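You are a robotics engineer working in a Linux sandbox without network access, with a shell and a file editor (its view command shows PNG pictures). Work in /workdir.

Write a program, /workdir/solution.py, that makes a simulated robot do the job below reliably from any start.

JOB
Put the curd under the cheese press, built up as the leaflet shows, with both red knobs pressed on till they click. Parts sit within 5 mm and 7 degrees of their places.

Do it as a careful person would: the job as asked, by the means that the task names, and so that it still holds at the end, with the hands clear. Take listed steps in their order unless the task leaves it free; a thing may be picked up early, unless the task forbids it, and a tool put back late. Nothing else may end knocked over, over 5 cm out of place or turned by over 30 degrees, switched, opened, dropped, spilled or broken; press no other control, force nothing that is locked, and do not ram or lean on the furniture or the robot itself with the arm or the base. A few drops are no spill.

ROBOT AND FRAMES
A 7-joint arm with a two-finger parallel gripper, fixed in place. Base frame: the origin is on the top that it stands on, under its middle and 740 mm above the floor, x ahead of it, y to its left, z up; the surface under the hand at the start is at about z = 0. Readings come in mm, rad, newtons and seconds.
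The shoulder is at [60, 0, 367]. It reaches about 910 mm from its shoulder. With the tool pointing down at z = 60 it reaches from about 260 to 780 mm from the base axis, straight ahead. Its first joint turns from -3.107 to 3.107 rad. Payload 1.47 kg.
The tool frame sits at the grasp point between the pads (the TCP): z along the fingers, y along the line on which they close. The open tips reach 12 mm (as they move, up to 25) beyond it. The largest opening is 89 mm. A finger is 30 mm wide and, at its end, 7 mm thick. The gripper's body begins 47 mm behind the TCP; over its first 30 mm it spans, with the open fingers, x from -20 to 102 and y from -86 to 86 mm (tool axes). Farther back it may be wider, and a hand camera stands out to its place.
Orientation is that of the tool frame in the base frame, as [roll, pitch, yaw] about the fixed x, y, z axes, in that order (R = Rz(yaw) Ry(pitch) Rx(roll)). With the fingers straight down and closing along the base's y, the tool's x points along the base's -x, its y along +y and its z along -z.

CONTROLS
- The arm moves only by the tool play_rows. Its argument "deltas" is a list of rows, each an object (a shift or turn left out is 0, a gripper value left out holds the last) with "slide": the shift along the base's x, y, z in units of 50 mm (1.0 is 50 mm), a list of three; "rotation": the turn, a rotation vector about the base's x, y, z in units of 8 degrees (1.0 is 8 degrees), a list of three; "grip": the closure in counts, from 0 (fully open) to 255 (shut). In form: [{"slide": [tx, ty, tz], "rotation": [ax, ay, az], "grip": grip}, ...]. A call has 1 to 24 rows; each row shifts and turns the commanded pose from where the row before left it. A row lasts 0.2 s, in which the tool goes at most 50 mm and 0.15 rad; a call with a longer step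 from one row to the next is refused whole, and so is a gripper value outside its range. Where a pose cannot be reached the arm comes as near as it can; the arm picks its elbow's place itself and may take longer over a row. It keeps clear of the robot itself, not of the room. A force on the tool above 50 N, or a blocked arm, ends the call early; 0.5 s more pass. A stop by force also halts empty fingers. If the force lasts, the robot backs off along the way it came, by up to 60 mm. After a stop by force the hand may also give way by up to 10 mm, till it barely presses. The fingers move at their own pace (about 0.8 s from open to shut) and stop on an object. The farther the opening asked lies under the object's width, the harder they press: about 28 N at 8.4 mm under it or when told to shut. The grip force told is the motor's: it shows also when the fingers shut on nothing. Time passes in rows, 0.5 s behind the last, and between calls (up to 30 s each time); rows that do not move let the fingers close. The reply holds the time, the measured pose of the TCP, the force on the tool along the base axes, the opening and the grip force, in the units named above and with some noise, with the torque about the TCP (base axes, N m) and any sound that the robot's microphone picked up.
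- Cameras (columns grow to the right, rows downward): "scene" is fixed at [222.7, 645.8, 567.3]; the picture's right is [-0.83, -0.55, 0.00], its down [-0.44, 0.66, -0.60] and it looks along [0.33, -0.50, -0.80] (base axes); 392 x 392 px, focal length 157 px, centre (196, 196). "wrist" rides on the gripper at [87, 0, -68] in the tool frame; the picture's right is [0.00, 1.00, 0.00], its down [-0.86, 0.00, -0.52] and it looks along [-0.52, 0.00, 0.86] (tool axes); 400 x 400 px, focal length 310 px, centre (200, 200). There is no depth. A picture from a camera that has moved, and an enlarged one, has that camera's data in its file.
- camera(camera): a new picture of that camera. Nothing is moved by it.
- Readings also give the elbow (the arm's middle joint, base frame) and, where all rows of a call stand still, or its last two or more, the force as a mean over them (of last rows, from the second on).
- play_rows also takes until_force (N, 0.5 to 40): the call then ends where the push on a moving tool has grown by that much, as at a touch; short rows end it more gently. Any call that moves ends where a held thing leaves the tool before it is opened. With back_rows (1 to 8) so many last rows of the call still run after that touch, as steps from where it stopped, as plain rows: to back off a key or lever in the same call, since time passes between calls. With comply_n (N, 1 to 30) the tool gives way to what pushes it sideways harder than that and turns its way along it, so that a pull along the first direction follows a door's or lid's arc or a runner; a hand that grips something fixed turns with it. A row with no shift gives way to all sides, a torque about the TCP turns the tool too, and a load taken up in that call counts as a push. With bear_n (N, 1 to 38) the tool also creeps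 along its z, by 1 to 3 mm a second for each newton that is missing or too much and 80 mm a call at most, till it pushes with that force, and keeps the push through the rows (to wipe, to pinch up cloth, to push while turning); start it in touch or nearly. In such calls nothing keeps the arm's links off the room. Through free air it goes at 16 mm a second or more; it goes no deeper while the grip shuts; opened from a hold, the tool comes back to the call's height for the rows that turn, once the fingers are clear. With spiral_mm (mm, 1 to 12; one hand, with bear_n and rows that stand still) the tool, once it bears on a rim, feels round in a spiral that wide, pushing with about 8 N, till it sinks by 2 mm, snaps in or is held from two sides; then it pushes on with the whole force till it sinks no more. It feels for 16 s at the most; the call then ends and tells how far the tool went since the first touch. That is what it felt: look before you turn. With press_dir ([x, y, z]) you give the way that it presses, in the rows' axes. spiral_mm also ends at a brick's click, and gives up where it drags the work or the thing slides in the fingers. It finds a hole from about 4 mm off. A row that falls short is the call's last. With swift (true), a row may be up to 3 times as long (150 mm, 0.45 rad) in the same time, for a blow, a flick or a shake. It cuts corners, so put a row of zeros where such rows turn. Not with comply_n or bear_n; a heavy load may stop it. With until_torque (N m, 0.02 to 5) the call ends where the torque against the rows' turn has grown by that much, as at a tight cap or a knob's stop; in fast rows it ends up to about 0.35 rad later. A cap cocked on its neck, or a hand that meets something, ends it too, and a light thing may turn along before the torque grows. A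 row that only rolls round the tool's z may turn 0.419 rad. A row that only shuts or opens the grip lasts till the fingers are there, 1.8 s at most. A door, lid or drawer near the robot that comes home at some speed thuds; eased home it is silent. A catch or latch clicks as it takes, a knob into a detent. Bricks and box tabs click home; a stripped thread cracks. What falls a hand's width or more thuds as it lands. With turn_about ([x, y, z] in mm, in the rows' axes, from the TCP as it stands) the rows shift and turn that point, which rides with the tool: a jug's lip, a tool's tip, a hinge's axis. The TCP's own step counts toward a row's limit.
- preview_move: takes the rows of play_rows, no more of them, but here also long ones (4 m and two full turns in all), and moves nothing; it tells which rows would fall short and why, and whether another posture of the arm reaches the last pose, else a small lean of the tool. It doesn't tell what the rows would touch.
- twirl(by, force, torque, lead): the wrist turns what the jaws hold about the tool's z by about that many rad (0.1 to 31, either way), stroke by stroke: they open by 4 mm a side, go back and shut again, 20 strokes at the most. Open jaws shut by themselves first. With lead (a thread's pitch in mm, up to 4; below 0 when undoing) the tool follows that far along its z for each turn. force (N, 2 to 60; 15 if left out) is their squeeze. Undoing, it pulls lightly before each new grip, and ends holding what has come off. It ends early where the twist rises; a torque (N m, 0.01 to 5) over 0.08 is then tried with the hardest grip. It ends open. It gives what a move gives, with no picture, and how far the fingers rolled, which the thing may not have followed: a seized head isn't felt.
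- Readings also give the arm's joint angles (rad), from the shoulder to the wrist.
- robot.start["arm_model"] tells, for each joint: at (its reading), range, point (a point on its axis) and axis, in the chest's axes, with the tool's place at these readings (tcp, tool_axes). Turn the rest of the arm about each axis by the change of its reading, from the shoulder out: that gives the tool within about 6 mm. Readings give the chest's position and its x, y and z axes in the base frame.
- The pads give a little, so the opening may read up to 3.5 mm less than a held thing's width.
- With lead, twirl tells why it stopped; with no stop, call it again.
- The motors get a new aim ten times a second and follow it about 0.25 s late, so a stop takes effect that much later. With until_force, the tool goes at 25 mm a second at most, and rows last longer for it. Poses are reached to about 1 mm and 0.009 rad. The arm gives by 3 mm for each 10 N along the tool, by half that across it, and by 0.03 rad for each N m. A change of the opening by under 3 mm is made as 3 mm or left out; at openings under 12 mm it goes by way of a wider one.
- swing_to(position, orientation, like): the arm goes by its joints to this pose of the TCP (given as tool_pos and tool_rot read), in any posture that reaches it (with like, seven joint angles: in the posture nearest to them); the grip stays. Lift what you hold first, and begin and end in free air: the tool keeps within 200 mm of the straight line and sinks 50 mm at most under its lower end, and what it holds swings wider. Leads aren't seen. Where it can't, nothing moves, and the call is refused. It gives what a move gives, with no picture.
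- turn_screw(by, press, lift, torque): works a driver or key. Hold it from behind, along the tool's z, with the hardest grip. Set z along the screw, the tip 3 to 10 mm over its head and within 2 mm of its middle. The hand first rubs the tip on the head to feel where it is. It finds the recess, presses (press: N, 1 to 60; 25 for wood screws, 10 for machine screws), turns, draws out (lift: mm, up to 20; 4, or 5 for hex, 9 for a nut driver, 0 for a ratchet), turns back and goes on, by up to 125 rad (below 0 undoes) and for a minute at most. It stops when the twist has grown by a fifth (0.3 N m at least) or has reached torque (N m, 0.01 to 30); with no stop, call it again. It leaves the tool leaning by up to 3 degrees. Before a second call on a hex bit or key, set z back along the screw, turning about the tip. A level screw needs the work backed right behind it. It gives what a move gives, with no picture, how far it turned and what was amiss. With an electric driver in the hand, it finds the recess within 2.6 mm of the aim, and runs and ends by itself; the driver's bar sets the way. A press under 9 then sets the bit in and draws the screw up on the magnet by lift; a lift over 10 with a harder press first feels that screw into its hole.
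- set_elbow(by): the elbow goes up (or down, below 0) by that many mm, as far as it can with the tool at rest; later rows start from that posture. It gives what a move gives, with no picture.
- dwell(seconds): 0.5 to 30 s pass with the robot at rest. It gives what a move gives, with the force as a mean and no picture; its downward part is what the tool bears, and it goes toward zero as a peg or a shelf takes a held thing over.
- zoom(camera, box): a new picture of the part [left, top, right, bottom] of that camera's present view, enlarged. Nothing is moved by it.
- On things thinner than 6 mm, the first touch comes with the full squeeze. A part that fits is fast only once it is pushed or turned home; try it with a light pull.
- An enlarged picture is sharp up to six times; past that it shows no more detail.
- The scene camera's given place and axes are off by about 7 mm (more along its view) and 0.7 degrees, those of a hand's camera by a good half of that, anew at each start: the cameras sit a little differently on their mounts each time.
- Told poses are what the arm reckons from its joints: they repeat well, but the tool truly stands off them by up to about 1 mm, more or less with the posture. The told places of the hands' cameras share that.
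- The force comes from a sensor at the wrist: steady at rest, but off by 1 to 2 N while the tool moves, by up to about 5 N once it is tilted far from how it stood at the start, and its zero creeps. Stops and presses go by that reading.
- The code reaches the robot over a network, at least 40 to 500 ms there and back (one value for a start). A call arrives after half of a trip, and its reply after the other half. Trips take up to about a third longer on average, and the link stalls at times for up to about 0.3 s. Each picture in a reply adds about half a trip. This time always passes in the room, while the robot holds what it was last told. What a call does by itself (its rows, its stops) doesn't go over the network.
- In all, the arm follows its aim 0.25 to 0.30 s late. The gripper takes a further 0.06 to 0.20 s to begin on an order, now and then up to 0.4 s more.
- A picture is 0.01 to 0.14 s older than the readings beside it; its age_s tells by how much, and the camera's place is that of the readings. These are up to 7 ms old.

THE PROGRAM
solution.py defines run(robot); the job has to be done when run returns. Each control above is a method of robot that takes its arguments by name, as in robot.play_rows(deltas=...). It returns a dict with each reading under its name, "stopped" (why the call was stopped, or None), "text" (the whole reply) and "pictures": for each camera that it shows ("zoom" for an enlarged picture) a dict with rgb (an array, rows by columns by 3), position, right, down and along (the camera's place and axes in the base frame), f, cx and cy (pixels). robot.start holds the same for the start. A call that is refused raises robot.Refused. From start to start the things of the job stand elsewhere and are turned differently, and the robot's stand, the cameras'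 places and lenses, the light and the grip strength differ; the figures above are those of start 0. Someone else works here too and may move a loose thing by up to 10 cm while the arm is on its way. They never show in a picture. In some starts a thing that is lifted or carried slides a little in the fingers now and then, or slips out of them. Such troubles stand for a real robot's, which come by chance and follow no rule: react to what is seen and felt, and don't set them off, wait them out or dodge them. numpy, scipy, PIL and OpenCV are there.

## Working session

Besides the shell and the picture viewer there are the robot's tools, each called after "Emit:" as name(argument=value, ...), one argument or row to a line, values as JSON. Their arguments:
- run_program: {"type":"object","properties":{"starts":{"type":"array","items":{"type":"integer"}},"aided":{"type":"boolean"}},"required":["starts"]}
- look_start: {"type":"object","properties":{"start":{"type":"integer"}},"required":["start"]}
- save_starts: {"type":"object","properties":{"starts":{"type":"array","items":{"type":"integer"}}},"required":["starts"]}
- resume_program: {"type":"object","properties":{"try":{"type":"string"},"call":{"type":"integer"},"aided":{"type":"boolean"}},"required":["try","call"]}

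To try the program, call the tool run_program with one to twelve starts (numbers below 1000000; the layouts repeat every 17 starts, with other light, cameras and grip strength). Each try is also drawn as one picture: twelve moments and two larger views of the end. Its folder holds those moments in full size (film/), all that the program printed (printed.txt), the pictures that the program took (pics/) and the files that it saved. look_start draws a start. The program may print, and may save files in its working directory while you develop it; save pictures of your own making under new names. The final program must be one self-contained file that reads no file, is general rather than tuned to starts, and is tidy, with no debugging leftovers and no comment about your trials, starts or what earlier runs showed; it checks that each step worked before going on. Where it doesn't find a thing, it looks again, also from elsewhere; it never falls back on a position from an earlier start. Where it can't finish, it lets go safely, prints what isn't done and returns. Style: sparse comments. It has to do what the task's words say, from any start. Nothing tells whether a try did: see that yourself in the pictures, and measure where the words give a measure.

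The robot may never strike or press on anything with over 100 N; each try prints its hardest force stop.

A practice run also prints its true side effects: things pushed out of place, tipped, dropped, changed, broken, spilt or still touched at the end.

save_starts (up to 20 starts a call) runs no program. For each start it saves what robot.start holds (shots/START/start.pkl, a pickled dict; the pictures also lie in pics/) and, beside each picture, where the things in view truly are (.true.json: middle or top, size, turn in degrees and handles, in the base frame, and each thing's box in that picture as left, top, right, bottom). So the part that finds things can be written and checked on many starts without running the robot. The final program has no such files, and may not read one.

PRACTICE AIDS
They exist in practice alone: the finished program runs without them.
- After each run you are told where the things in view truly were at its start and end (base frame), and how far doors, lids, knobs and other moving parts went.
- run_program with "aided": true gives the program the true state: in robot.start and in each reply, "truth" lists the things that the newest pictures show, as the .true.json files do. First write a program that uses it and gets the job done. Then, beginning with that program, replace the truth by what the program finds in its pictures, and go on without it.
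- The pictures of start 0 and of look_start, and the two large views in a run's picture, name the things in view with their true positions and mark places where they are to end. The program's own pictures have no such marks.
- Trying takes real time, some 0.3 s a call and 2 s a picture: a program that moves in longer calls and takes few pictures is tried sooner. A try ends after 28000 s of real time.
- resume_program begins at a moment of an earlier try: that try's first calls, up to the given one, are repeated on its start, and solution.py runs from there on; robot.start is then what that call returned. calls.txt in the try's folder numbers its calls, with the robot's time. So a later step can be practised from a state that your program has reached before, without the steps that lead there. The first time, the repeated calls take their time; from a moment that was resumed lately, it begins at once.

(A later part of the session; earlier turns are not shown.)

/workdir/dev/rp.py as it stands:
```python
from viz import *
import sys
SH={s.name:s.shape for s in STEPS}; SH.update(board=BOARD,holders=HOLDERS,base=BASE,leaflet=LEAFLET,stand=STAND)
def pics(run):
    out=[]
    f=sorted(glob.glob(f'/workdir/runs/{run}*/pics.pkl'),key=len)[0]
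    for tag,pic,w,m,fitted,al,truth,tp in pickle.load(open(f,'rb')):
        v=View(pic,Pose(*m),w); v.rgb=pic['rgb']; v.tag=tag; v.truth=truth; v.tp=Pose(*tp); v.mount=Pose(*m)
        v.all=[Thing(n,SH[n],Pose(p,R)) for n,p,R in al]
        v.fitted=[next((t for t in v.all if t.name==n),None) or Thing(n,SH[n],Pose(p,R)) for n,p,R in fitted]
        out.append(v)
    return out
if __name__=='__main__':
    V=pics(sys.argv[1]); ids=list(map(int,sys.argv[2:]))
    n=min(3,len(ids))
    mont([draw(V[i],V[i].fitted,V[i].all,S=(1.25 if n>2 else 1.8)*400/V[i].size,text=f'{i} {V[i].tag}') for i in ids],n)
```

```bash
cd /workdir/dev && cat f_plan.py g_bench.py
```

```text
# ---------------------------------------------------------------- choosing grasps

HOVER, LIFT = 85.0, 30.0
WEIGHTS = (LARGE, MEDIUM, SMALL)
TWO_WAYS_UP = (TIE_BAR, *WEIGHTS)


class Hold:
    """A way to hold a part: the tool's pose in the part's frame, the width between the pads, and a cost.

    The pads meet the contact point so far from their tips (bite) and from their middle (aside)."""

    def __init__(self, contact, width, R, bite, aside, cost, tight=False):
        self.tool = Pose(contact - R @ vec(aside, 0, tip_reach(width) - bite), R)
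        self.contact, self.width, self.aside, self.cost, self.tight = contact, width, aside, cost, tight
        self.pitch = np.arctan2(R[2, 0], -R[2, 2]) if abs(R[2, 1]) < 0.5 else np.pi


def holds(shape, lying=False):
    all_round = np.radians(np.arange(-180, 180, 7.5))
    steep = all_round[(all_round > -0.55) & (all_round < 0.95)]
    half_turn = all_round[24:]

    def family(contact, width, bites, yaws=(0,), pitches=steep, asides=(0,), cost=0.0, frame=EYE):
        return [Hold(vec(*contact), width, frame @ hand_turn(yaw, pitch), bite, aside,
                     cost + 0.25 * (bites[0] - bite) + 0.3 * abs(aside), aside != 0)
                for yaw, pitch, bite, aside in itertools.product(yaws, pitches, bites, asides)]

    def from_above(top, width, depths, yaw=0.0, cost=0.0):
        """Holds over a top edge; the less of the pads they cover, the more they cost."""
        pad = np.array(list(itertools.product(np.arange(-14.5, 15), [0], -np.arange(0.5, 30))))
        for pitch, depth in itertools.product(steep, depths):
            R = hand_turn(yaw, pitch)
            under = (pad @ R[2]).min() + depth - 0.5 - pad @ R[2]
            aside, _, z = pad[under > 0].mean(0)
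            shortfall = 30 * depths[0] / (under > 0).sum() - 1
            yield Hold(top - UP * under[under > 0].mean(), width, R, -z, aside,
                       cost + 0.6 + shortfall * (8 if shape is DISH else 4))

    def by_wall(r, z, width, depths, yaws=(0,), cost=0.0):
        return [hold for yaw in yaws for side in (-r, r)
                for hold in from_above(spin(yaw) @ vec(0, side, z), width, depths, yaw, cost)]

    def across(length, bites):
        line = np.outer(np.arange(length) + 0.5, UP)
        result = []
        for hold in family(UP * length / 2, 2 * shape.width, bites, pitches=all_round, asides=(0, -4, 4, -8, 8, -11, 11)):
            x, _, z = hold.tool.local(line).T
            covered = ((np.abs(x) < 13) & (z < tip_reach(hold.width) - 2)).sum()
            hold.cost += 12 / max(covered, 1)
            result += [hold] * int(covered >= 5)
        return result

    if shape is DISH:
        return by_wall(53.8, 20, 4.5, (14.5, 12, 9))
    if shape is RACK:
        return [*from_above(UP * 14, 5, (10, 8)), *by_wall(48.5, 26, 6, (17, 11, 7), half_turn[::2], 3)]
    if shape is HOOP:
        return by_wall(42, 75, 6, (22, 17, 12))
    if shape is FOLLOWER:
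        return family((0, 0, 47), 36, (13, 8, 4), pitches=all_round)
    if shape is ROD:
        return across(230, (5, 2)) + across(130, (5,)) if lying else family((0, 0, 215), 16, (10, 5, 2))
    if shape is PRESS_BAR:
        return family((0, 0, 45), 10, (15, 8), half_turn)
    if shape is TIE_BAR:
        return [*from_above(vec(25, 0, 14), 28, (14, 11)), *from_above(UP * 14, 28, (14, 11), cost=3)]
    if shape is KNOB:
        return across(16, (8, 5.5, 3, 0.5, -2)) + family((0, 0, 10), 20, (8, 5, 2), (0, np.pi), [0], (0, -5, 5), 3,
                                                         turn(np.pi / 2 * EYE[0]))
    return across(shape.height, shape.height / 2 - vec(2.5, 5, 7.5, 10))


HOLDS = {shape: holds(shape) for shape in (DISH, RACK, HOOP, FOLLOWER, ROD, PRESS_BAR, TIE_BAR, LARGE, MEDIUM, SMALL, KNOB)}
LYING_ROD_HOLDS = holds(ROD, True)


def lookalikes(shape, pose):
    """The poses in which the part looks as it does in this one."""
    turns = [EYE, spin(np.pi)]
    if shape.round:
        heading = np.arctan2(pose.axis[1], pose.axis[0]) if np.hypot(*pose.axis[:2]) > 0.03 else bearing(pose.p)
        pose = Pose(pose.p, leaning_to(pose.axis) @ spin(heading) if pose.axis[2] > 0 else
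                    leaning_to(-pose.axis) @ hand_turn(heading))
        turns = spin(np.radians(np.arange(0, 360, 15)))
    poses = [pose @ Pose(R=R) for R in turns]
    if shape in TWO_WAYS_UP:
        poses += [p @ Pose(2 * shape.middle, hand_turn(0)) for p in poses]
    return poses


def opening_for(width, play):
    return min(FULL_OPEN, max(width + 2 * play, 14))


def hold_costs(shape, choices, poses, things, play, rise):
    """The cost of each hold with the part in each pose: of coming and going along the fingers, and of rising."""
    costs = np.full((len(choices), len(poses)), np.inf)
    (tool_p, tool_R), (part_p, part_R) = stack([hold.tool for hold in choices]), stack(poses)
    P, R = np.einsum('kij,nj->nki', part_R, tool_p) + part_p, np.einsum('kij,njl->nkil', part_R, tool_R)
    widths, part = vec(*(hold.width for hold in choices))[:, None], Thing('', shape, Pose())
    for width in np.unique(widths):
        i, k = np.nonzero((widths == width) & (R[..., 2, 2] < -0.3) & (R[..., 2, 0] > -0.65)
                          & (np.abs(R[..., 2, 1]) < 0.7))
        spheres, shut = hand_spheres(opening_for(width, play), width), hand_spheres(width)[8:]
        own = (part.distance(np.einsum('nij,mj->nmi', tool_R, spheres[:, :3]) + tool_p[:, None]) - spheres[:, 3]).min(1)
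        i, k = i[own[i] > 0], k[own[i] > 0]
        gaps, spare = np.full(len(i), 40.0), np.full(len(i), 99.0)
        for back, up in ((0, 0), (8, 0), (35, 0), (60, 0), (HOVER, 0), (0, rise / 2), (0, rise)):
            if len(i):
                p, r = P[i, k] - back * R[i, k, :, 2] + up * UP, R[i, k]
                posture = arm_posture(p, r)
                gap = clearance(p, r, spheres if back or up else np.vstack([spheres, shut]), things, posture=posture)
                gaps = np.minimum(gaps, gap if back or up else np.where(gap > 0.8, 4 + 3 * gap, 0))
                spare = np.minimum(spare, posture[0])
                keep = gaps > 1
                i, k, gaps, spare = i[keep], k[keep], gaps[keep], spare[keep]
        if len(i):
            twist = arm_posture(P[i, k], R[i, k])[1]
            costs[i, k] = (30 / gaps + 40 / spare + 3 * np.arccos(np.clip(-R[i, k, 2, 2], -1, 1)) ** 2
                           + 8 * R[i, k, 2, 1] ** 2 + 0.05 * twist ** 4 + 0.1 * np.abs(twist))
    return costs


class Grasp:
    """A hold, with the part's pose where it is picked and where it is put."""

    def __init__(self, cost, hold, start, goal, play):
        self.cost, self.hold, self.start, self.goal = cost, hold, start, goal
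        self.opening = opening_for(hold.width, play)
        self.tool = start @ hold.tool
        self.hover = self.tool.shifted(-HOVER * self.tool.axis)


class Picks:
    """The ways to pick a part up where it lies. They favour the hand's present turn and shun holds that failed."""

    def __init__(self, part, things, hand=None, shunned=()):
        self.shape, self.things, self.hand = part.shape, things, hand
        self.holds = LYING_ROD_HOLDS if has_fallen(part) else HOLDS[part.shape]
        self.shunned = [hold for hold in shunned if hold in self.holds]
        self.starts, self.tiers = lookalikes(part.shape, part.pose), {}

    def tier(self, tight):
        if tight not in self.tiers:
            play, choices = (3 if tight else 6), [h for h in self.holds if tight or not h.tight]
            costs = hold_costs(self.shape, choices, self.starts, self.things, play, LIFT)
            usable = np.flatnonzero(np.isfinite(costs).any(1))
            choices, costs = [choices[n] for n in usable], costs[usable]
            if self.hand is not None and choices:
                costs += 1.5 * np.array([[np.abs(s.R @ h.tool.R - self.hand).sum() > 0.15 for s in self.starts]
                                         for h in choices])
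            extra = [h.cost + 2 * tight + 3 * sum(h.width == s.width and abs(h.pitch - s.pitch) < 0.2 for s in self.shunned)
                     for h in choices]
            self.tiers[tight] = play, choices, costs + vec(*extra)[:, None]
        return self.tiers[tight]

    def ease(self):
        """The cost of the best pick."""
        cost = self.tier(False)[2].min(initial=np.inf)
        return cost if cost < 9 else min(cost, self.tier(True)[2].min(initial=np.inf))

    def towards(self, goals, rise=LIFT, pitches=(-4, 4), things=None):
        """The best grasp that takes the part to one of the goals, or None."""
        best = None
        for tight in (False, True):
            if best and best.cost < 15:
                break
            play, choices, picks = self.tier(tight)
            rows = [n for n in np.argsort(picks.min(1)) if pitches[0] < choices[n].pitch < pitches[1]
                    and any((goal.R @ choices[n].tool.R)[2, 2] < -0.3 for goal in goals)][:90]
            if rows:
                places = hold_costs(self.shape, [choices[n] for n in rows], goals, things or self.things, play, rise)
                totals = picks[rows].min(1) + places.min(1)
                m = totals.argmin()
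                if totals[m] < (best.cost if best else np.inf):
                    n = rows[m]
                    best = Grasp(totals[m], choices[n], self.starts[picks[n].argmin()], goals[places[m].argmin()], play)
        return best


def free_spots(shape, board, things):
    """Places on the board with room for the part and the hand, the best first and well apart."""
    room = min(shape.width, 56)
    inset = room + 22
    spots = grid(board.pose, (inset - 390, inset - 220), (391 - inset, 101 - inset), 12)
    low, high = (np.min([t.distance(spots + UP * z) for t in things if t is not board], axis=0) for z in (26, 150))
    low -= room
    scores = np.minimum(low, 60) + 0.4 * np.minimum(high, 130) - 0.3 * np.maximum(np.abs(radius(spots) - 450) - 80, 0)
    chosen = []
    for n in np.argsort(-scores):
        if low[n] > 12 and len(chosen) < 8 and all(np.linalg.norm(spots[n] - other) > 50 for other in chosen):
            chosen.append(spots[n])
    return chosen


def set_down(picks, spots, lean, useful=None):
    """The best grasp that sets the part down on one of the spots, leaning by this much from upright."""
    shape, best, yaws = picks.shape, None, np.radians(np.arange(-180, 180, 15))
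    if 1 < lean < 2:
        yaws = yaws[np.abs(np.abs(yaws) - 1.57) < 0.3 if shape is ROD else np.abs(yaws) < 1.7]
    for spot in spots:
        turns = [spin(bearing(spot) + yaw) @ turn(lean * EYE[1]) @ spin(roll) for yaw in yaws
                 for roll in ((0,) if lean in (0, np.pi) else np.arange(4) * np.pi / 2)]
        goals = [Pose(spot - (R @ shape.middle) * [1, 1, 0] + UP * (BOARD_TOP - (shape.skin @ R[2]).min()), R)
                 for R in turns]
        goals = [goal for goal in goals
                 if all(t.distance(goal.at(shape.skin)).min() > 8 for t in picks.things if t.shape is not BOARD)]
        if useful:
            goals = list(filter(useful, goals))
        if shape in TWO_WAYS_UP:
            goals += [goal @ Pose(2 * shape.middle, hand_turn(0)) for goal in goals]
        grasp = picks.towards(goals)
        if grasp and (best is None or grasp.cost < best.cost - 2):
            best = grasp
        if best and best.cost < picks.ease() + 10:
            break
    return best


def better_place(part, picks, spots, moved):
    """A grasp that sets the part down more upright than it is or, if it hasn't been moved yet, just nearer."""
    tilt = np.pi - part.pose.tilt if part.shape in TWO_WAYS_UP and part.pose.tilt > 2 else part.pose.tilt
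    leans = [0, 0.26, 0.45] + [np.pi / 2, np.pi / 2 + 0.3, np.pi - 0.3, np.pi] * (part.shape in (KNOB, FOLLOWER))
    for lean in leans:
        if lean < tilt - 0.6 or not moved:
            grasp = set_down(picks, spots, lean)
            if grasp:
                return grasp
    return None


class Step:
    """A part's place: off the base's middle, over the base's top, and how far it is guided on the way down."""

    def __init__(self, name, shape, x, seat, guided, pitches=(-0.55, 0.7)):
        self.name, self.shape, self.x, self.seat, self.guided, self.pitches = name, shape, x, seat, guided, pitches


STEPS = [Step('whey dish', DISH, 0, 0, 10), Step('draining rack', RACK, 0, 4, 16), Step('curd hoop', HOOP, 0, 18, 12),
         Step('follower', FOLLOWER, 0, 63, 30),
         Step('first guide rod', ROD, -ROD_SPAN, -24, 24, (-0.7, 0.7)),
         Step('second guide rod', ROD, ROD_SPAN, -24, 24, (-0.7, 0.7)),
         Step('pressing bar', PRESS_BAR, 0, 122, 111, (-0.55, 0.95)), Step('large weight', LARGE, 0, 138, 60),
         Step('medium weight', MEDIUM, 0, 160, 38), Step('small weight', SMALL, 0, 178, 20),
         Step('tie bar', TIE_BAR, 0, 207.5, 25.5),
         Step('first knob', KNOB, -ROD_SPAN, 221.5, 11.5, (-0.3, 0.3)),
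         Step('second knob', KNOB, ROD_SPAN, 221.5, 11.5, (-0.3, 0.3))]


# ---------------------------------------------------------------- keeping track of the things

SURE, LIKELY, FAINT = 0.52, 0.3, 0.14
HOMES = {'first guide rod': Pose((-205, 65, 14)), 'second guide rod': Pose((205, 65, 14)),
         'pressing bar': Pose((335, -40, 24), spin(np.pi / 2)), 'tie bar': Pose((150, -190, 24))}


class Bench:
    """What is known of the things on the table, and the moves and looks that keep it up to date."""

    def __init__(self, robot):
        self.robot, self.arm, self.mount = robot, Arm(robot), Pose()
        self.focal = robot.start['pictures']['wrist']['f']
        self.board, self.holders, self.base, self.leaflet = (
            Thing(*a) for a in (('board', BOARD), ('holders', HOLDERS), ('base', BASE), ('leaflet', LEAFLET)))
        self.fixtures = [Thing('stand', STAND, Pose()), self.board, self.holders, self.base, self.leaflet]
        self.parts = [Thing(step.name, step.shape) for step in STEPS]
        self.held, self.in_hand, self.droop, self.moved = None, None, 0.0, set()
        self.sides = itertools.cycle((0, 0.9, -0.9, 0.45, 1.8, -0.45, -1.8))

    def things(self, *but):
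        return [t for t in self.fixtures + self.parts if t.pose is not None and t is not self.held and t not in but]

    def ideal(self, n):
        return Pose(self.base.pose.at((STEPS[n].x, 0, BASE_HEIGHT + STEPS[n].seat)), spin(self.base.pose.yaw))

    def check(self, stopped):
        if stopped:
            raise Trouble(stopped)

    def route_to(self, target):
        arm = self.arm
        load = self.in_hand.at(self.held.shape.skin) if self.held else None
        if self.held and self.droop:
            load = np.vstack([load, load - self.droop * arm.pose.R[2]])
        return find_route(arm.aim, target, hand_spheres(arm.opening), self.things(), load, 0.75 if self.held else 1.0)

    def go(self, target):
        for attempt in range(4):
            if self.arm.tangled() or attempt == 2:
                self.arm.untangle(430 + (self.held.shape.reach / 2 if self.held else 0), self.route_to)
            stopped = self.arm.travel(self.route_to(target))
            if stopped != FELL_SHORT:
                break
        self.check(stopped)

    def picture(self, around=None, reach=0.0):
        """A wrist picture, enlarged round a point if one is given."""
        if around is not None:
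            local = (self.arm.pose @ CAMERA_MOUNT @ self.mount).local(around)
            half = int(np.clip(reach * self.focal / local[2], 34, 200))
            left, top = np.clip(200 + self.focal * local[:2] / local[2] - half, 0, 400 - 2 * half).astype(int).tolist()
            picture = self.robot.zoom(camera='wrist', box=[left, top, left + 2 * half, top + 2 * half])['pictures']['zoom']
        else:
            picture = self.robot.camera(camera='wrist')['pictures']['wrist']
        return View(picture, self.mount, self.arm.width)

    def face(self, target, distance, yaw=0.0, pitch=0.5, but=None):
        """Points the wrist camera at the target, as nearly from this side as there is room and a clear sight."""
        options = list(itertools.product(np.arange(-2.6, 2.7, 0.325), (-0.2, 0, 0.25, 0.5, 0.75), (1, 1.3, 1.7)))
        turns = [hand_turn(bearing(target) + a, b) for a, b, _ in options]
        poses = [Pose(target - R @ CAMERA_MOUNT.at(vec(0, -0.08, 1) * distance * c), R)
                 for R, (_, _, c) in zip(turns, options)]
        gaps, spare = clearance(*stack(poses), hand_spheres(self.arm.opening), self.things()), arm_posture(*stack(poses))[0]
        costs = vec(*(abs(a - yaw) + 2 * abs(b - pitch) + 3 * c for a, b, c in options)) + 20 / np.maximum(spare, 1)
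        costs[(gaps < 15) | ((stack(poses)[0][:, 2] < 335) & (self.leaflet.pose is None))] = np.inf
        for n in np.argsort(costs)[:np.isfinite(costs).sum()]:
            eye = poses[n].at(CAMERA_MOUNT.p)
            if not any(thing.hides(target[None], eye)[0] for thing in self.things(but) if thing.distance(target) > 0):
                try:
                    self.route_to(poses[n])
                except Trouble:
                    continue
                self.go(poses[n])
                return True
        return False

    def look(self, target, distance, **side):
        return [self.picture()] if self.face(target, distance, **side) else []

    def overview(self, yaw=0.0):
        """Pictures of the whole board and the table round it."""
        places = [(-350, -50), (-120, -50), (120, -50), (350, -50), (210, 120), (-210, 120)]
        places = [self.board.pose.at((x, y, 60)) for x, y in places]
        return sum((self.look(place, 400, yaw=yaw) for place in places), [])

    def rise(self):
        """Takes the hand up over everything and turns it to the middle of its last joint's range."""
        arm = self.arm
        self.check(arm.shift(UP * max(0.0, 360 - arm.aim.p[2])))
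        twist, top = arm.reply['joint angles'][6], arm.aim
        self.check(arm.follow([Pose(top.p, spin(twist * s) @ top.R) for s in eased(0, abs(twist))]))
        arm.raise_elbow()

    def locate_board(self):
        views = [View(picture) for picture in self.robot.start['pictures'].values()]
        for heading in (0, 0.9, -0.9, None):
            self.board.pose = find_board(views)
            if self.board.pose:
                return
            if heading is not None:
                views += self.look(SHOULDER * [1, 1, 0] + spin(heading) @ vec(450, 0, 14), 500)
        raise Trouble('the board was not found')

    def locate_base(self, views):
        frame = self.board.pose
        places = grid(frame, (-50, -50), (51, 51)) + UP * BOARD_TOP
        options = [(frame.R @ spin(yaw), places) for yaw in np.arange(-0.1, 0.11, 0.025)]
        guess = guesses(self.base, views, [], options, 1, 1)
        if not guess:
            return False
        base, self.mount = calibrate(views, guess[0], [], self.mount, 7)
        self.base.pose = base.pose
        self.board.pose = self.holders.pose = Pose(base.pose.p * [1, 1, 0], spin(base.pose.yaw))
        return match(base, views) > LIKELY

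    def locate_leaflet(self, views):
        places = grid(self.board.pose, (-300, 60), (300, 330), 8)
        options = [(self.board.pose.R @ spin(yaw), places) for yaw in np.arange(-0.52, 0.53, 0.04)]
        score, found = search(self.leaflet, views, self.things(self.board, self.holders), options, 5)
        if score > LIKELY:
            self.leaflet.pose = found.pose
        return score > LIKELY

    def spot(self, part, views, places, tumbled, **effort):
        """Searches the pictures for a part resting at one of the places; tells how sure the find is."""
        if part.shape is ROD and tumbled:
            options = fallen_rods(views, self.things(part))
        else:
            options = resting(part.shape, places, views, self.board, self.base, tumbled or part.shape is KNOB)
        return search(part, views, self.things(part), options, **effort)

    def table(self):
        return grid(self.board.pose, (-540, -255), (560, 270))

    def survey(self):
        """Finds the board, the base, the leaflet and all the parts, and measures the wrist camera's mount."""
        self.rise()
        self.locate_board()
        views = self.overview()
        for yaw in (0.9, -0.9, None):
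            if self.locate_base(views) and self.locate_leaflet(views):
                break
            if yaw is None:
                raise Trouble('the base or the leaflet was not found')
            views += self.overview(yaw)
        for part in self.parts:
            if part.name in HOMES:
                found = fit(part.moved_to(self.board.pose @ HOMES[part.name]), views, self.things(), 3)
                part.pose = found.pose if match(found, views, self.things()) > LIKELY else None
        for part in sorted(self.parts, key=lambda p: -p.shape.width):
            if part.name not in HOMES:
                score, found = self.spot(part, views, self.table(), False)
                part.pose = found.pose if score > LIKELY else None
        near = sum((self.look(self.base.pose.at(UP * BASE_HEIGHT), 220, yaw=yaw, pitch=0.0)
                    for yaw in (-2.3, -0.8, 0.8, 2.3)), [])
        base, self.mount = calibrate(views + near, self.base, self.things(self.base), self.mount, 2.5)
        self.base.pose = base.pose
        board = fit(self.board, views, self.things(self.board), 2, (30, 30, 0.01, 1e-4, 1e-4, 0.3))
        self.board.pose = self.holders.pose = board.pose
        for thing in self.parts + [self.leaflet]:
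            if thing.pose is not None:
                thing.pose = self.refit(thing, views, 2.5).pose
        for part in self.parts:
            if part.pose is None:
                self.hunt(part, views, self.table())
            elif part.pose.tilt > 0.1 and self.face(part.middle, 150 + part.shape.reach, pitch=0.3, but=part):
                self.confirm(part)

    def refit(self, thing, views, spread):
        others = [other for other in self.things() if other.name != thing.name]
        return fit(thing, views, others, spread, freedom(thing))

    def close_ups(self, part, end=235):
        """Enlarged pictures of a part that the wrist camera faces; for a rod also of one end."""
        views = [self.picture(part.middle, part.shape.reach + 22)]
        return views + [self.picture(part.pose.at(UP * end), 50)] if part.shape is ROD else views

    def find_near(self, part, views, expected):
        """The best fit to close-ups of a part that is about where it is thought to be."""
        found, others = self.refit(part, views, 4), self.things(part)
        if part.shape is KNOB or match(found, views, others) < 0.58:
            places = grid(Pose(part.middle), (-14, -14), (15, 15), 2)
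            score, rival = self.spot(part, views, places, not expected or part.pose.tilt > 0.8, count=80, alike=80)
            if score > likeness(found, views, others) + 0.06 * (part.shape is not KNOB):
                found = rival
        if match(found, views, others) < 0.58:
            rivals = [fit(start, views, others, spread, PERCHED, rounds=16) for start in (part, found) for spread in (4, 10)]
            found = max([found, *rivals], key=lambda t: likeness(t, views, others) + 0.06 * (t is found))
        return found

    def confirm(self, part, expected=True, earlier=()):
        """Measures a part that the wrist camera faces; tells whether it is there."""
        views, others = self.close_ups(part) + list(earlier), self.things(part)
        found = find_fallen(part, views, others) if has_fallen(part) else self.find_near(part, views, expected)
        stayed = expected and np.linalg.norm(found.middle - part.middle) < 5
        sure = SURE if part.name in HOMES else SURE - 0.12
        there = likeness(found, views, others) > sure or match(found, views, others) > (LIKELY if stayed else 0.65)
        if not there or not (stayed or has_room(found, others)):
            return False
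        part.pose = found.pose
        return True

    def verify(self, part, pose, expected):
        """Looks closely, from two sides, whether the part is in or near this pose."""
        part.pose, distance = pose, 150 + part.shape.reach
        earlier = self.close_ups(part) if self.face(part.middle, distance, 1.0, 0.2, part) else []
        if not (self.face(part.middle, distance, -1.0, 0.2, part) and self.confirm(part, expected, earlier)):
            part.pose = None
        return part.pose is not None

    def hunt(self, part, views, places):
        """Looks closely at the best finds in these pictures; tells whether one of them is the part."""
        for tumbled in (False, True, True):
            score, found = self.spot(part, views, places, tumbled, alike=6)
            if score > FAINT and self.verify(part, found.pose, False):
                return True
            if found and tumbled:
                places = places[np.hypot(*(places - found.middle)[:, :2].T) > 25]
        return False

    def seek(self, part):
        """Looks for a part round its last known place, then all over the table."""
        n, last, part.pose = self.parts.index(part), part.pose, None
        known = [self.ideal(n)] + [last] * (last is not None)
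        known += [self.board.pose @ HOMES[part.name]] if part.name in HOMES else []
        self.moved.discard(part)
        self.arm.grip(FULL_OPEN)
        views, others = [], self.things()
        for attempt in range(0 if last else 2, 5):
            if attempt < 2:
                middle = last.at(part.shape.middle) * [1, 1, 0]
                views += self.look(middle + UP * 60, 320, yaw=1.2 * attempt)
                places = grid(Pose(middle), (-170, -170), (170, 170))
            else:
                views, places = self.overview(next(self.sides)), self.table()
            if not views:
                continue
            for pose in known:
                found = self.refit(part.moved_to(pose), views, 2)
                if likeness(found, views, others) > LIKELY + 0.1 and self.verify(part, found.pose, True):
                    return
            if self.hunt(part, views, places):
                return
        raise Trouble('it was not found')
```

```bash
cd /workdir/dev && cat h_job.py
```

```text
# ---------------------------------------------------------------- building the press

class Builder(Bench):
    def __init__(self, robot):
        super().__init__(robot)
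        self.done, self.grasp, self.dropped, self.shunned = 0, None, None, []

    def place_of(self, n):
        """Where a part is to go, going by the parts that guide it as they were last seen."""
        place = self.ideal(n)
        tops = [g.pose.at(UP * g.shape.height) for g in self.guides(n) if n <= self.done and g is not self.base]
        if tops:
            offset = (np.mean(tops, axis=0) - place.p) * [1, 1, 0]
            slack = 1.0 if STEPS[n].shape in (RACK, HOOP) else 0.4
            place.p += unit(offset) * max(0.0, np.linalg.norm(offset) - slack)
        if len(tops) == 2:
            place.R = spin(np.arctan2(tops[1][1] - tops[0][1], tops[1][0] - tops[0][0]))
        return place

    def guides(self, n):
        step, rods = STEPS[n], [p for p in self.parts if p.shape is ROD]
        if step.shape in (DISH, ROD):
            return [self.base]
        if step.shape in (PRESS_BAR, TIE_BAR):
            return rods
        if step.shape is KNOB:
            return [rods[step.x > 0]]
        return [p for p in self.parts if p.shape is PRESS_BAR] if step.shape in WEIGHTS else [self.parts[n - 1]]

    def things_at(self, turn_of, but):
        """The things as they will stand when it is this part's turn."""
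        built = [p.moved_to(self.place_of(n)) for n, p in enumerate(self.parts[:turn_of]) if n >= self.done]
        return self.things(but, *self.parts[self.done:turn_of]) + built

    def plan(self, n, fitting, hand=None):
        """A grasp that takes the part to its place or else to a better spot; and which of the two it is."""
        part, step = self.parts[n], STEPS[n]
        picks = Picks(part, self.things(part), hand, self.shunned)

        def direct(options):
            return options.towards(lookalikes(part.shape, self.place_of(n)), step.guided + 25, step.pitches)

        grasp = fitting and direct(picks)
        if grasp:
            return grasp, True
        spots = free_spots(part.shape, self.board, self.things(part) + self.things_at(n, part))
        spots = [spot for spot in spots if np.hypot(*(spot - part.middle)[:2]) > 30]
        if part.shape is ROD:
            grasp = set_down(picks, spots, np.pi / 2, lambda goal: direct(Picks(part.moved_to(goal), picks.things)))
        else:
            grasp = part in self.moved and better_place(part, picks, spots, True) or better_place(part, picks, spots, False)
        if grasp is None:
            part.pose = None
            raise Trouble('there is no way to take it')
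        return grasp, False

    def approach(self, n, fitting):
        """Brings the open hand over the part and measures it from there, until the plan stays the same."""
        part = self.parts[n]
        if part.shape is KNOB and self.face(part.middle, 170, pitch=0.3, but=part) and not self.confirm(part):
            self.seek(part)
        grasp, direct = self.plan(n, fitting)
        for _ in range(5):
            self.arm.grip(grasp.opening)
            self.go(grasp.hover)
            seen = self.confirm(part)
            if not seen:
                self.seek(part)
            before, (grasp, direct) = grasp, self.plan(n, fitting, grasp.tool.R)
            if (seen and np.linalg.norm(grasp.hover.p - before.hover.p) < 10 and grasp.opening == before.opening
                    and np.linalg.norm(turn_between(grasp.tool.R, before.tool.R)) < 0.14):
                return grasp, direct
        raise Trouble('it could not be measured well')

    def pick(self, n, fitting):
        """Takes a part up; tells whether this grasp can take it to its place."""
        arm, (grasp, direct) = self.arm, self.approach(n, fitting)
        self.grasp, along = grasp, grasp.tool.axis
        near = grasp.tool.shifted(-along * 45)
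        self.check(arm.follow(straight(arm.aim, near)) or arm.steer(np.zeros(3), near.p, 0.7))
        if arm.feel(along, [(37, 5), (8, 2.7)], 5) and (grasp.tool.p - arm.pose.p) @ along > 3:
            arm.shift(-along * 50)
            raise Trouble('the fingers met something')
        arm.grip(0)
        if abs(arm.width - grasp.hold.width) > 4.5 or arm.width < 0.8:
            arm.grip(grasp.opening)
            arm.shift(-along * HOVER)
            raise Trouble('the fingers missed it')
        self.held, self.in_hand, self.droop = self.parts[n], arm.pose.inverse() @ grasp.start, 0.0
        self.in_hand.p[1] -= self.in_hand.at(grasp.hold.contact)[1]
        arm.opening = grasp.hold.width
        self.check(arm.shift(UP * self.way_out(n, grasp.start), 0.4))
        return direct

    def way_out(self, n, pose):
        """How far a part in this pose has to rise to come free."""
        offset = pose.p - self.ideal(n).p
        return max(LIFT, STEPS[n].guided + 20 - offset[2]) if np.hypot(*offset[:2]) < 40 else LIFT

    def carry(self, pose):
        self.go(pose @ self.in_hand.inverse())

    def measure_held(self, guides=(), sag=5.0):
        """Measures how the part sits in the fingers and, in the same picture, the parts that are to guide it."""
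        part, tool = self.held, self.arm.pose
        part.pose = tool @ self.in_hand
        views = self.close_ups(part, 0)
        score, found = find_held(part, self.grasp.hold.contact, tool, views, self.things(), sag)
        if score < LIKELY - 0.04:
            self.droop = min(45.0, part.shape.reach)
            return False
        part.pose, self.in_hand = found.pose, tool.inverse() @ found.pose
        for guide in guides:
            seen = fit(guide, views, self.things(guide) + [part], 1.2, (0.4, 0.4, 0.2, 0.0005, 0.0005, 0.001))
            if match(seen, views, self.things(guide) + [part]) > LIKELY:
                guide.pose = seen.pose
        return True

    def let_go(self):
        arm, part = self.arm, self.held
        part.pose = arm.pose @ self.in_hand
        arm.grip(self.grasp.opening)
        self.held = None
        self.check(arm.shift(-arm.aim.axis * HOVER, 0.6))

    def set_aside(self, goal):
        part, arm, height = self.held, self.arm, LIFT + self.droop
        self.carry(goal.raised(height))
        self.measure_held()
        self.check(arm.follow(straight(arm.aim, goal.raised(height - 4) @ self.in_hand.inverse(), 0.5)))
        arm.feel(-UP, [(height - 12, 4), (16, 1.5)], 6 if self.droop else 3)
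        self.check_held()
        self.let_go()
        if goal.tilt < 0.5 and support(part.middle[None], self.board, self.base)[0] == BOARD_TOP > goal.p[2] - 9:
            part.pose = Pose(part.middle * [1, 1, 0] + UP * BOARD_TOP, spin(part.pose.yaw))

    def holding(self):
        return self.held is not None and self.arm.width > max(0.8, self.grasp.hold.width - 9)

    def check_held(self):
        if not self.holding():
            raise Trouble('it slipped out of the fingers')

    def insert(self, n):
        """Lowers the held part into its place."""
        step, arm, middle = STEPS[n], self.arm, STEPS[n].shape.middle
        facing = Pose(R=self.place_of(n).R.T @ self.grasp.goal.R)
        facing.p = middle - facing.at(middle)

        def over(height):
            return (self.place_of(n) @ facing).raised(height)

        def gap():
            return (arm.pose @ self.in_hand).at(middle)[2] - over(0).at(middle)[2]

        def line_up(height, sag):
            """Measures the part, then brings it this high over its guide; tells how far that took the hand."""
            self.check_held()
            if not self.measure_held(self.guides(n), sag):
                raise Trouble('it is not seen in the fingers')
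            seated, start = over(0) @ self.in_hand.inverse(), arm.aim
            spheres = hand_spheres(self.grasp.hold.width)
            if clearance(*stack([seated.raised(2), seated.raised(step.guided + height)]), spheres, self.things()).min() < -1.5:
                raise Trouble('it sits badly in the fingers')
            self.check(arm.follow(straight(start, seated.raised(step.guided + height), 0.5)))
            return np.linalg.norm((arm.aim.p - start.p)[:2]) + 60 * np.linalg.norm(turn_between(start.R, arm.aim.R))

        self.carry(over(step.guided + 25))
        sag, push = 5.0, 4 if step.shape is FOLLOWER else 8
        for attempt in range(4):
            line_up(6, sag)
            if line_up(4, min(sag, 2)) > 3:
                line_up(4, min(sag, 2))
            self.check(arm.steer(self.in_hand.p, over(step.guided + 4).p))
            arm.feel(-UP, [(10, 2), (step.guided - 11, 5), (22, 1.25)], push)
            self.check_held()
            if not -2 < gap() < step.guided + 1.5:
                misjudged = np.clip(gap(), 0, step.guided) - gap()
                self.in_hand, sag = self.in_hand.shifted(misjudged * UP @ arm.pose.R), 1.0
            elif gap() > step.guided - 4 and attempt:
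                arm.feel_round()
            if 4 <= gap() <= step.guided - 4:
                arm.feel(-UP, [(gap() + 4, 2)], push + 4, comply_n=1.5)
            if gap() < 4:
                return
            self.check(arm.shift(UP * (step.guided + 15 - gap()), 0.4))
        raise Trouble('it does not go in')

    def misplacement(self, n):
        """How far a part is from where it belongs, going by the last look; sitting askew adds to it."""
        part, goal = self.parts[n], self.ideal(n)
        askew = min(part.pose.tilt, np.pi - part.pose.tilt) if part.shape in TWO_WAYS_UP else part.pose.tilt
        if not part.shape.round:
            askew = max(askew, abs(wrap(2 * (part.pose.yaw - goal.yaw))) / 2)
        return np.linalg.norm(part.middle - goal.at(part.shape.middle)) + 100 * max(0.0, askew - 0.07)

    def check_place(self, n):
        """Looks at a part that has been put in; tells its misplacement."""
        part = self.parts[n]
        views, others = self.close_ups(part), self.things(part)
        if part.shape is ROD:
            found = fit(part.moved_to(self.ideal(n)), views, others, 3, (0.1, 0.1, 0.1, 0.05, 0.05, 1), pivot=UP * 10)
        else:
            found = fit(part, views, others, 3, (10, 10, 1.5, 0.05, 0.05, 0.1))
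        if match(found, views, others) > LIKELY:
            part.pose = found.pose
        else:
            self.seek(part)
        return self.misplacement(n)

    def press(self, n, clicks):
        """Presses a knob down with the fingertips till the clicks pass this count, and keeps its rod upright."""
        knob, arm = self.parts[n], self.arm
        tips = knob.middle + UP * (KNOB.height / 2 + tip_reach(0))
        poses = [Pose(tips + UP * 25, hand_turn(bearing(tips) + yaw)) for yaw in np.arange(-2.4, 2.5, 0.1)]
        gaps = np.minimum(clearance(*stack(poses), hand_spheres(0), self.things()), 15)
        arm.grip(0)
        self.go(poses[np.argmin([np.linalg.norm(pose.R - arm.aim.R) for pose in poses] - gaps)])
        self.check(arm.shift(-UP * 20) or arm.steer(np.zeros(3), tips + UP * 5))
        way, unloaded = [arm.aim], arm.force[2]
        while len(way) < 40:
            push = arm.force[2] - unloaded
            if push > (6 if arm.clicks > clicks else 42):
                break
            aside = np.clip(self.ideal(n).p - arm.pose.p, -1.5, 1.5) * [1, 1, 0] * (push > 2)
            way.append(arm.aim.shifted(aside - UP * min(2.0, (45 - push) / 3.5)))
            if arm.follow(way[-1:]):
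                break
        self.check(arm.follow(way[::-1] + straight(way[0], way[0].raised(55))))
        arm.grip(40)

    def fit_part(self, n):
        part, arm = self.parts[n], self.arm
        if part.pose is None:
            self.seek(part)
        offset, clicks = self.misplacement(n), arm.clicks
        if offset > (15 if part.shape is KNOB else 2) or part is self.dropped:
            self.dropped = None
            for _ in range(5):
                if self.pick(n, True):
                    break
                self.set_aside(self.grasp.goal)
                self.moved.add(part)
            else:
                raise Trouble('it could not be turned upright')
            clicks = arm.clicks
            self.insert(n)
            self.let_go()
            offset = self.check_place(n)
        if part.shape is KNOB:
            for attempt in range(3):
                if offset < 15 and (arm.clicks == clicks or offset > 3):
                    self.press(n, clicks)
                    offset = self.check_place(n)
            if arm.clicks == clicks and offset > 2:
                raise Trouble('it did not click')
        if offset > (2.5 if part.shape is DISH else 4.5):
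            raise Trouble('it does not sit in its place')

    def fetch_early(self):
        """Sets down nearer the parts that the growing press would put out of easy reach."""
        now = self.done
        for n, part in enumerate(self.parts):
            if n > now and part.pose is not None and part not in self.moved and part.shape is not ROD:
                late = Picks(part, self.things_at(n, part)).ease()
                if late > 11:
                    costs = [Picks(part, self.things_at(k, part)).ease() for k in range(now, min(8, n))]
                    if costs[0] + 5 < late and costs[0] < min(costs) + 1:
                        self.pick(n, False)
                        self.set_aside(self.grasp.goal)
                        self.moved.add(part)

    def recover(self):
        """After a failed step: puts back what is still held, or looks for what was dropped."""
        part, arm = self.held, self.arm
        if part is None:
            return
        part.pose = arm.pose @ self.in_hand
        if self.holding():
            self.check(arm.shift(UP * (self.way_out(self.parts.index(part), part.pose) - LIFT + 5 + self.droop), 0.4))
            self.set_aside(self.grasp.start)
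        else:
            self.held, self.dropped = None, part
            self.seek(part)

    def inspect(self):
        """Looks at both knobs once more, rights a leaning rod, and takes the hand away."""
        for n, part in enumerate(self.parts):
            if part.shape is KNOB and self.face(part.middle, 170, pitch=0.2, but=part) and 3 < self.check_place(n) < 15:
                self.press(n, -1)
        self.face(self.base.pose.at(UP * 310), 300, pitch=0.3)

    def build(self):
        self.survey()
        while self.done < len(STEPS):
            try:
                self.recover()
                if 4 <= self.done < 8 and len(self.shunned) < 3:
                    self.fetch_early()
                self.fit_part(self.done)
                self.done, self.shunned = self.done + 1, []
            except (Trouble, self.robot.Refused):
                self.shunned.append(self.grasp and self.grasp.hold)
                if len(self.shunned) > 7:
                    raise
        self.inspect()

    def give_up(self):
        """Sets down whatever is still held, opens the hand and raises it."""
        arm = self.arm
        try:
            if self.holding():
                self.recover()
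        except (Trouble, self.robot.Refused):
            arm.feel(-UP, [(max(10.0, arm.aim.p[2]), 5)], 4)
            arm.grip(self.grasp.opening)
        arm.shift(UP * 100, 0.5)


def run(robot):
    builder = Builder(robot)
    try:
        builder.build()
    except Exception as trouble:
        builder.give_up()
        print(f'Stopped: {trouble}. Not done:', ', '.join(step.name for step in STEPS[builder.done:]) or 'the last check')
```

```bash
cd /workdir/dev && cat z_dev.py t_b.py mkstate.py z_trace.py kin0.py; ls ../runs | tail -30; cat ../runs/027_start84/printed.txt | tail -30; tail -40 ../runs/027_start84/log.txt
```

```text
import pickle,traceback,time,os
np.set_printoptions(suppress=True,precision=1,linewidth=170)
LOG=open('log.txt','w'); PICS=[]; CUR={}
def log(*a):
    b=CUR.get('b'); print(f"{b.arm.reply['clock']:6.1f}" if b else '',*a,file=LOG,flush=True)
def tru(thing):
    L=[t for t in CUR.get('truth',[]) if SHAPES.get(t['name']) is thing.shape]
    if not L or thing.pose is None: return ''
    t=min(L,key=lambda t:np.linalg.norm(thing.middle-t['centre'])); return f"err{np.round(thing.middle-t['centre'],1)} tilt {np.degrees(thing.pose.tilt):.1f}/{t['tilt']}"
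class Spy:
    def __init__(s,r): s.r=r; s.start=r.start; s.Refused=r.Refused; s.n=0
    def __getattr__(s,name):
        def call(**k):
            rep=getattr(s.r,name)(**k); s.n+=1
            if rep.get('truth'): CUR['truth']=rep['truth']
            if name in('camera','zoom'): CUR['pics']=CUR.get('pics',[])[-1:]+[list(rep['pictures'].values())[0]]
            extra={a[:24]:b for a,b in rep.items() if a not in('stopped','text','clock','tool_pos','tool_rot','contact_force','moment','width','grasp_force','joint angles','elbow','truth','pictures','chest position','chest axes') and b and not a.startswith(('joints allow','mean force','stopped in row','stops so far'))}
            if name=='set_elbow': extra={}
            if rep.get('stopped') or extra: log('   #',s.n,name,(rep.get('stopped') or '').replace('the force on the tool changed by as much as was asked','touch').split("; the commanded pose")[0][:150],extra or '','F',rep['contact_force'],'w',rep['width'])
            CUR['n']=s.n
            return rep
        return call
def wrapm(cls,name,after=None,before=None):
    f=getattr(cls,name)
    def g(self,*a,**k):
        if before: before(self,*a,**k)
        r=f(self,*a,**k)
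        if after: after(self,r,*a,**k)
        return r
    setattr(cls,name,g)
def snap(tag,b,things):
    v=CUR['view']
    for pic in CUR['pics'][-2 if things[0].shape is ROD else -1:]:
        PICS.append((tag,pic,b.arm.width,(b.mount.p,b.mount.R),[(t.name,t.pose.p,t.pose.R) for t in things if t.pose is not None],[(t.name,t.pose.p,t.pose.R) for t in b.things()+([b.held] if b.held else [])],CUR.get('truth'),(b.arm.pose.p,b.arm.pose.R)))
    return f"pic{len(PICS)-1} "+' '.join(f"like {match(t,[v],[o for o in b.things(t)+([b.held] if b.held and t is not b.held else [])]):.2f} {tru(t)}" for t in things if t.pose is not None)
wrapm(Bench,'picture',lambda s,r,*a,**k:CUR.__setitem__('view',r))
wrapm(Bench,'survey',lambda s,r:log('survey mount',s.mount.p,[p.name for p in s.parts if p.pose is None],[(p.name[:12],np.round(s.board.pose.local(p.middle)).tolist(),round(np.degrees(p.pose.tilt))) for p in s.parts if p.pose is not None and (p.pose.tilt>0.05 or p.shape is KNOB)]))
wrapm(Bench,'confirm',lambda s,r,p,*a:log('  confirm',r,snap('confirm',s,[p])))
wrapm(Bench,'seek',lambda s,r,p:log('  found',p.name,p.middle),lambda s,p:log('  SEEK',p.name))
wrapm(Builder,'pick',lambda s,r,n,f:log(f"  picked #{CUR['n']} direct={r} cost {s.grasp.cost:.0f} pitch {np.degrees(s.grasp.hold.pitch):.0f} aside {s.grasp.hold.aside:.0f} width {s.arm.width} force {s.arm.force}"),lambda s,n,f:log('PICK',STEPS[n].name,f"#{CUR['n']}"))
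def mh(s,r,g=(),*a):
    d=CUR['ih'].inverse()@s.in_hand
    log('  held',r,snap('held',s,[s.held,*g]),'d',s.in_hand.at(s.grasp.hold.contact)-CUR['ih'].at(s.grasp.hold.contact),np.degrees(turn_between(CUR['ih'].R,s.in_hand.R)),'guides',*[x.pose.at(UP*x.shape.height)-y for x,y in zip(g,CUR['g'])])
wrapm(Builder,'measure_held',mh,lambda s,g=(),*a:CUR.update(ih=s.in_hand,g=[x.pose.at(UP*x.shape.height) for x in g]))
wrapm(Arm,'steer',lambda s,r,p,t,*a:log('  steer',CUR['n']-CUR['n0'],t-s.pose.at(p),'rot',np.degrees(turn_between(s.pose.R,s.aim.R))),lambda s,*a:CUR.update(n0=CUR['n']))
wrapm(Builder,'insert',lambda s,r,n:log('  inserted',(s.arm.pose@s.in_hand).at(s.held.shape.middle)-s.place_of(n).at(s.held.shape.middle),s.arm.force))
wrapm(Builder,'check_place',lambda s,r,n:log('  offset',round(r,1),snap('placed',s,[s.parts[n]]),'off',s.base.pose.local(s.parts[n].middle)-s.parts[n].shape.middle-[STEPS[n].x,0,45+STEPS[n].seat]))
STATES={}
wrapm(Arm,'untangle',lambda s,r,*h:log('  untangled',np.array(s.reply['joint angles'])),lambda s,*h:log('  UNTANGLE',np.array(s.reply['joint angles']),s.pose.p))
def keep(b,*a):
    if b.held is None:
        STATES[CUR['n']]=dict(mount=(b.mount.p.tolist(),b.mount.R.tolist()),things=[(t.name,t.pose.p.tolist(),t.pose.R.tolist()) for t in b.things()],done=b.done,moved=[t.name for t in b.moved])
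wrapm(Builder,'pick',None,keep); wrapm(Bench,'seek',None,keep)
def tinit(s,*a):
    Exception.__init__(s,*a)
    if 'no free way' not in a[0] or traceback.extract_stack()[-3].name!='face': log('  TROUBLE',f"#{CUR['n']}",a[0][:160],[f.name for f in traceback.extract_stack()[-5:-1]]); CUR['tr']=CUR.get('tr',[])+[f"{CUR['b'].done}:{a[0][:22]}"]*(a[0]!='left the tool')
Trouble.__init__=tinit
wrapm(Builder,'press',lambda s,r,*a:log('  pressed',s.arm.clicks,f"#{CUR['n']}"))
wrapm(Builder,'set_aside',lambda s,r,g:log('  set aside at',s.board.pose.local(g.p),round(np.degrees(g.tilt))))
_seek=Bench.seek
def seek(s,p):
    if sum('not found' in t for t in CUR.get('tr',[]))>=2: raise SystemError('gave up seeking')
    return _seek(s,p)
Bench.seek=seek
def run(robot):
    if 'STATE' in globals():
        robot.start.setdefault('pictures',{}).setdefault('wrist',robot.camera(camera='wrist')['pictures']['wrist'])
    b=Builder(Spy(robot)); CUR['b']=b; CUR['n']=0; CUR['seed']=int(robot.start['pictures']['wrist']['rgb'].sum())
    if 'STATE' in globals(): restore(b); b.survey=lambda:None
    try: b.build(); print('done',b.done,CUR.get('tr'))
    except Exception as e:
        log(traceback.format_exc()); print('FAILED at',b.done,repr(e)[:100],CUR.get('tr'))
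        if isinstance(e,Trouble): b.give_up()
    try: verdict(b)
    except Exception as e: print('no verdict',repr(e))
    pickle.dump(PICS,open('pics.pkl','wb')); pickle.dump(STATES,open('states.pkl','wb'))
def restore(b):
    b.mount=Pose(*STATE['mount']); D={t.name:t for t in b.fixtures+b.parts}
    for n,p,R in STATE['things']: D[n].pose=Pose(p,R)
    b.done=STATE['done']; b.moved={D[n] for n in STATE['moved']}
def verdict(b):
    L=b.robot.camera(camera='wrist').get('truth',[])+b.robot.camera(camera='scene').get('truth',[])
    if not L: return
    base=[t for t in L if t['name']=='cheese press base'][0]; c=np.array(base['centre'])*[1,1,0]+[0,0,14]; o=[]
    for n,st in enumerate(STEPS[:b.done]):
        g=c+spin(b.base.pose.yaw)@[st.x,0,45+st.seat+st.shape.height/2]; C=[t for t in L if SHAPES.get(t['name']) is st.shape]
        if not C: o.append('?'); continue
        t=min(C,key=lambda t:np.linalg.norm(g-t['centre'])); y=0 if st.shape.round else (t['yaw']-base['yaw']+90)%180-90
        o.append(f"{np.linalg.norm(g-t['centre']):.0f}"+(f"/t{t['tilt']}" if t['tilt']%180>1 else '')+(f"/y{y:.0f}" if abs(y)>2 else ''))
    print('off',*o,'clicks',b.arm.clicks); log('off',*o)
from rp import *
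import time
def builder(run,n=None):
    S=pickle.load(open(f'/workdir/runs/{run}/states.pkl','rb')); s=S[max(k for k in S if n is None or k<=n)]
    b=Builder.__new__(Builder); b.mount=Pose(*s['mount']); b.held=None; b.shunned=[]
    b.board,b.holders,b.base,b.leaflet=(Thing(*a) for a in (('board', BOARD), ('holders', HOLDERS), ('base', BASE), ('leaflet', LEAFLET)))
    b.fixtures=[Thing('stand', STAND, Pose()), b.board, b.holders, b.base, b.leaflet]; b.parts=[Thing(s.name,s.shape) for s in STEPS]
    D={t.name:t for t in b.fixtures+b.parts}
    for a,p,R in s['things']: D[a].pose=Pose(p,R)
    b.done=s['done']; b.moved={D[a] for a in s['moved']}
    return b
if __name__=='__main__':
    b=builder('026_start81'); part=b.parts[4]; print(part.pose.p,part.pose.axis)
    for built in (0,1):
        if built:
            for k in range(4): b.parts[k].pose=b.ideal(k)
        picks=Picks(part,b.things(part)); print('ease',picks.ease())
        spots=free_spots(ROD,b.board,b.things(part)+b.things_at(4,part)); print([b.board.pose.local(s).round() for s in spots])
        g=set_down(picks,spots,np.pi/2); print('any',g and g.cost)
        t0=time.time()
        try: g,d=b.plan(4,True); print(g.cost,d,time.time()-t0)
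        except Trouble as e: print(e,time.time()-t0); b=builder('026_start81'); part=b.parts[4]
import pickle,glob,sys
st=pickle.load(open(glob.glob(f'/workdir/runs/{sys.argv[1]}*/states.pkl')[0],'rb'))
if len(sys.argv)>2: open('/workdir/dev/state_lit.py','w').write(f'STATE={st[int(sys.argv[2])]!r}\n')
else: print({k:v['done'] for k,v in st.items()})
_n=Arm.note
def note(s,r):
    _n(s,r)
    if 'b' in CUR:
        m=arm_posture(*stack([s.pose]))
        log('  j',CUR['n'],np.round(r['joint angles'],2).tolist(),'p',s.pose.p.round().tolist(),'ac',np.round(arm_coordinates(s.pose)[3:],2).tolist(),'elb',np.round(r['elbow']).tolist(),m[2][0,2].round().tolist(),'aside',round(s.elbow_aside()),'sp',m[0].round(),'tw',m[1].round(2).tolist(),[(k,v) for k,v in r.items() if k.startswith('joints allow')] if CUR['n']==2 else '',[l[:200] for l in r['text'].split('\n') if 'short' in l or 'limit' in l or 'reach' in l])
    return r
Arm.note=note
wrapm(Builder,'set_aside',lambda *a:1/0)
import sys; sys.path.insert(0,'/workdir/dev')
from truth import *
from scipy.spatial.transform import Rotation as Ro
import cv2
def frames(am,q):
    Rs=[];ts=[];R=np.eye(3);t=np.zeros(3)
    for i in range(7):
        a=np.array(am['axis'][i]);a/=np.linalg.norm(a);p=np.array(am['point'][i])
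        r=Ro.from_rotvec(a*(q[i]-am['at'][i])).as_matrix()
        t=R@(p-r@p)+t; R=R@r; Rs.append(R);ts.append(t)
    return Rs,ts
if __name__=='__main__':
  np.set_printoptions(suppress=True,precision=3)
  for s in (0,1,7):
    d=start(s); am=d['arm_model']; Rs,ts=frames(am,np.zeros(7))
    for i in range(7): print(Rs[i]@am['point'][i]+ts[i],Rs[i]@am['axis'][i])
    print(Rs[6]@am['tcp']+ts[6]); print(Rs[6]@np.array(am['tool_axes']).T)
023_start61
023_start63
023_start67
024_start102
024_start104
024_start106
024_start108
024_start110
024_start112
025_start68
025_start70
025_start75
025_start78
026_start68
026_start70
026_start73
026_start81
027_start69
027_start71
027_start77
027_start79
027_start80
027_start82
027_start83
027_start84
027_start86
027_start90
027_start92
027_start94
028_start83
FAILED at 12 Trouble('no free way for the arm') ['12:no free way for the ar', '12:no free way for the ar', '12:no free way for the ar', '12:no free way for the ar', '12:no free way for the ar', '12:no free way for the ar', '12:no free way for the ar', '12:no free way for the ar']
off 1 0 0 1 1 1 0 1 1 1 0 1 clicks 1
 939.3   held True pic80 like 0.81 err[-0.5 -0.1 -0.7] tilt 0.1/0 d [ 0.1 -0.2 -0.5] [-0.2  0.4 -0. ] guides
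 940.2    # 591 play_rows stopped in row 12: touch  F [-0.8, -0.5, 1.1] w 26.0
 946.0   set aside at [-162.9   35.9   13.1] 1
 946.0 PICK second knob #593
 949.6   confirm True pic81 like 0.91 err[-0.5 -0.4 -0.6] tilt 0.6/0
 969.4   confirm True pic82 like 0.84 err[-0.5 -0.2 -0.7] tilt 0.6/0
 974.0   steer 1 [ 0.2 -0.5  0.2] rot [ 0.   0.2 -0. ]
 979.6   picked #613 direct=True cost 27 pitch -15 aside 0 width 26.0 force [-0.9 -0.3  0.7]
 979.6   TROUBLE #613 no free way for the arm ['carry', 'go', 'route_to', 'find_route']
 979.6 Traceback (most recent call last):
  File "solution.py", line 1920, in run
    try: b.build(); print('done',b.done,CUR.get('tr'))
         ~~~~~~~^^
  File "solution.py", line 1805, in build
    self.fit_part(self.done)
    ~~~~~~~~~~~~~^^^^^^^^^^^
  File "solution.py", line 1752, in fit_part
    self.insert(n)
    ~~~~~~~~~~~^^^
  File "solution.py", line 1877, in g
    r=f(self,*a,**k)
  File "solution.py", line 1673, in insert
    self.carry(over(step.guided + 25))
    ~~~~~~~~~~^^^^^^^^^^^^^^^^^^^^^^^^
  File "solution.py", line 1606, in carry
    self.go(pose @ self.in_hand.inverse())
    ~~~~~~~^^^^^^^^^^^^^^^^^^^^^^^^^^^^^^^
  File "solution.py", line 1301, in go
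    stopped = self.arm.travel(self.route_to(target))
                              ~~~~~~~~~~~~~^^^^^^^^
  File "solution.py", line 1295, in route_to
    return find_route(arm.aim, target, hand_spheres(arm.opening), self.things(), load, 0.75 if self.held else 1.0)
  File "solution.py", line 481, in find_route
    raise Trouble('no free way for the arm')
<run_path>.Trouble: no free way for the arm

 982.9   held True pic83 like 0.79 err[-0.7  0.  -0.9] tilt 0.1/0 d [-0.1  0.1  0.1] [ 0.  -0.5 -0. ] guides
 983.8    # 618 play_rows stopped in row 12: touch  F [-0.7, -0.5, 1.3] w 26.0
 989.8   set aside at [-163.5   35.9   13.3] 1
 992.0 off 1 0 0 1 1 1 0 1 1 1 0 1
```

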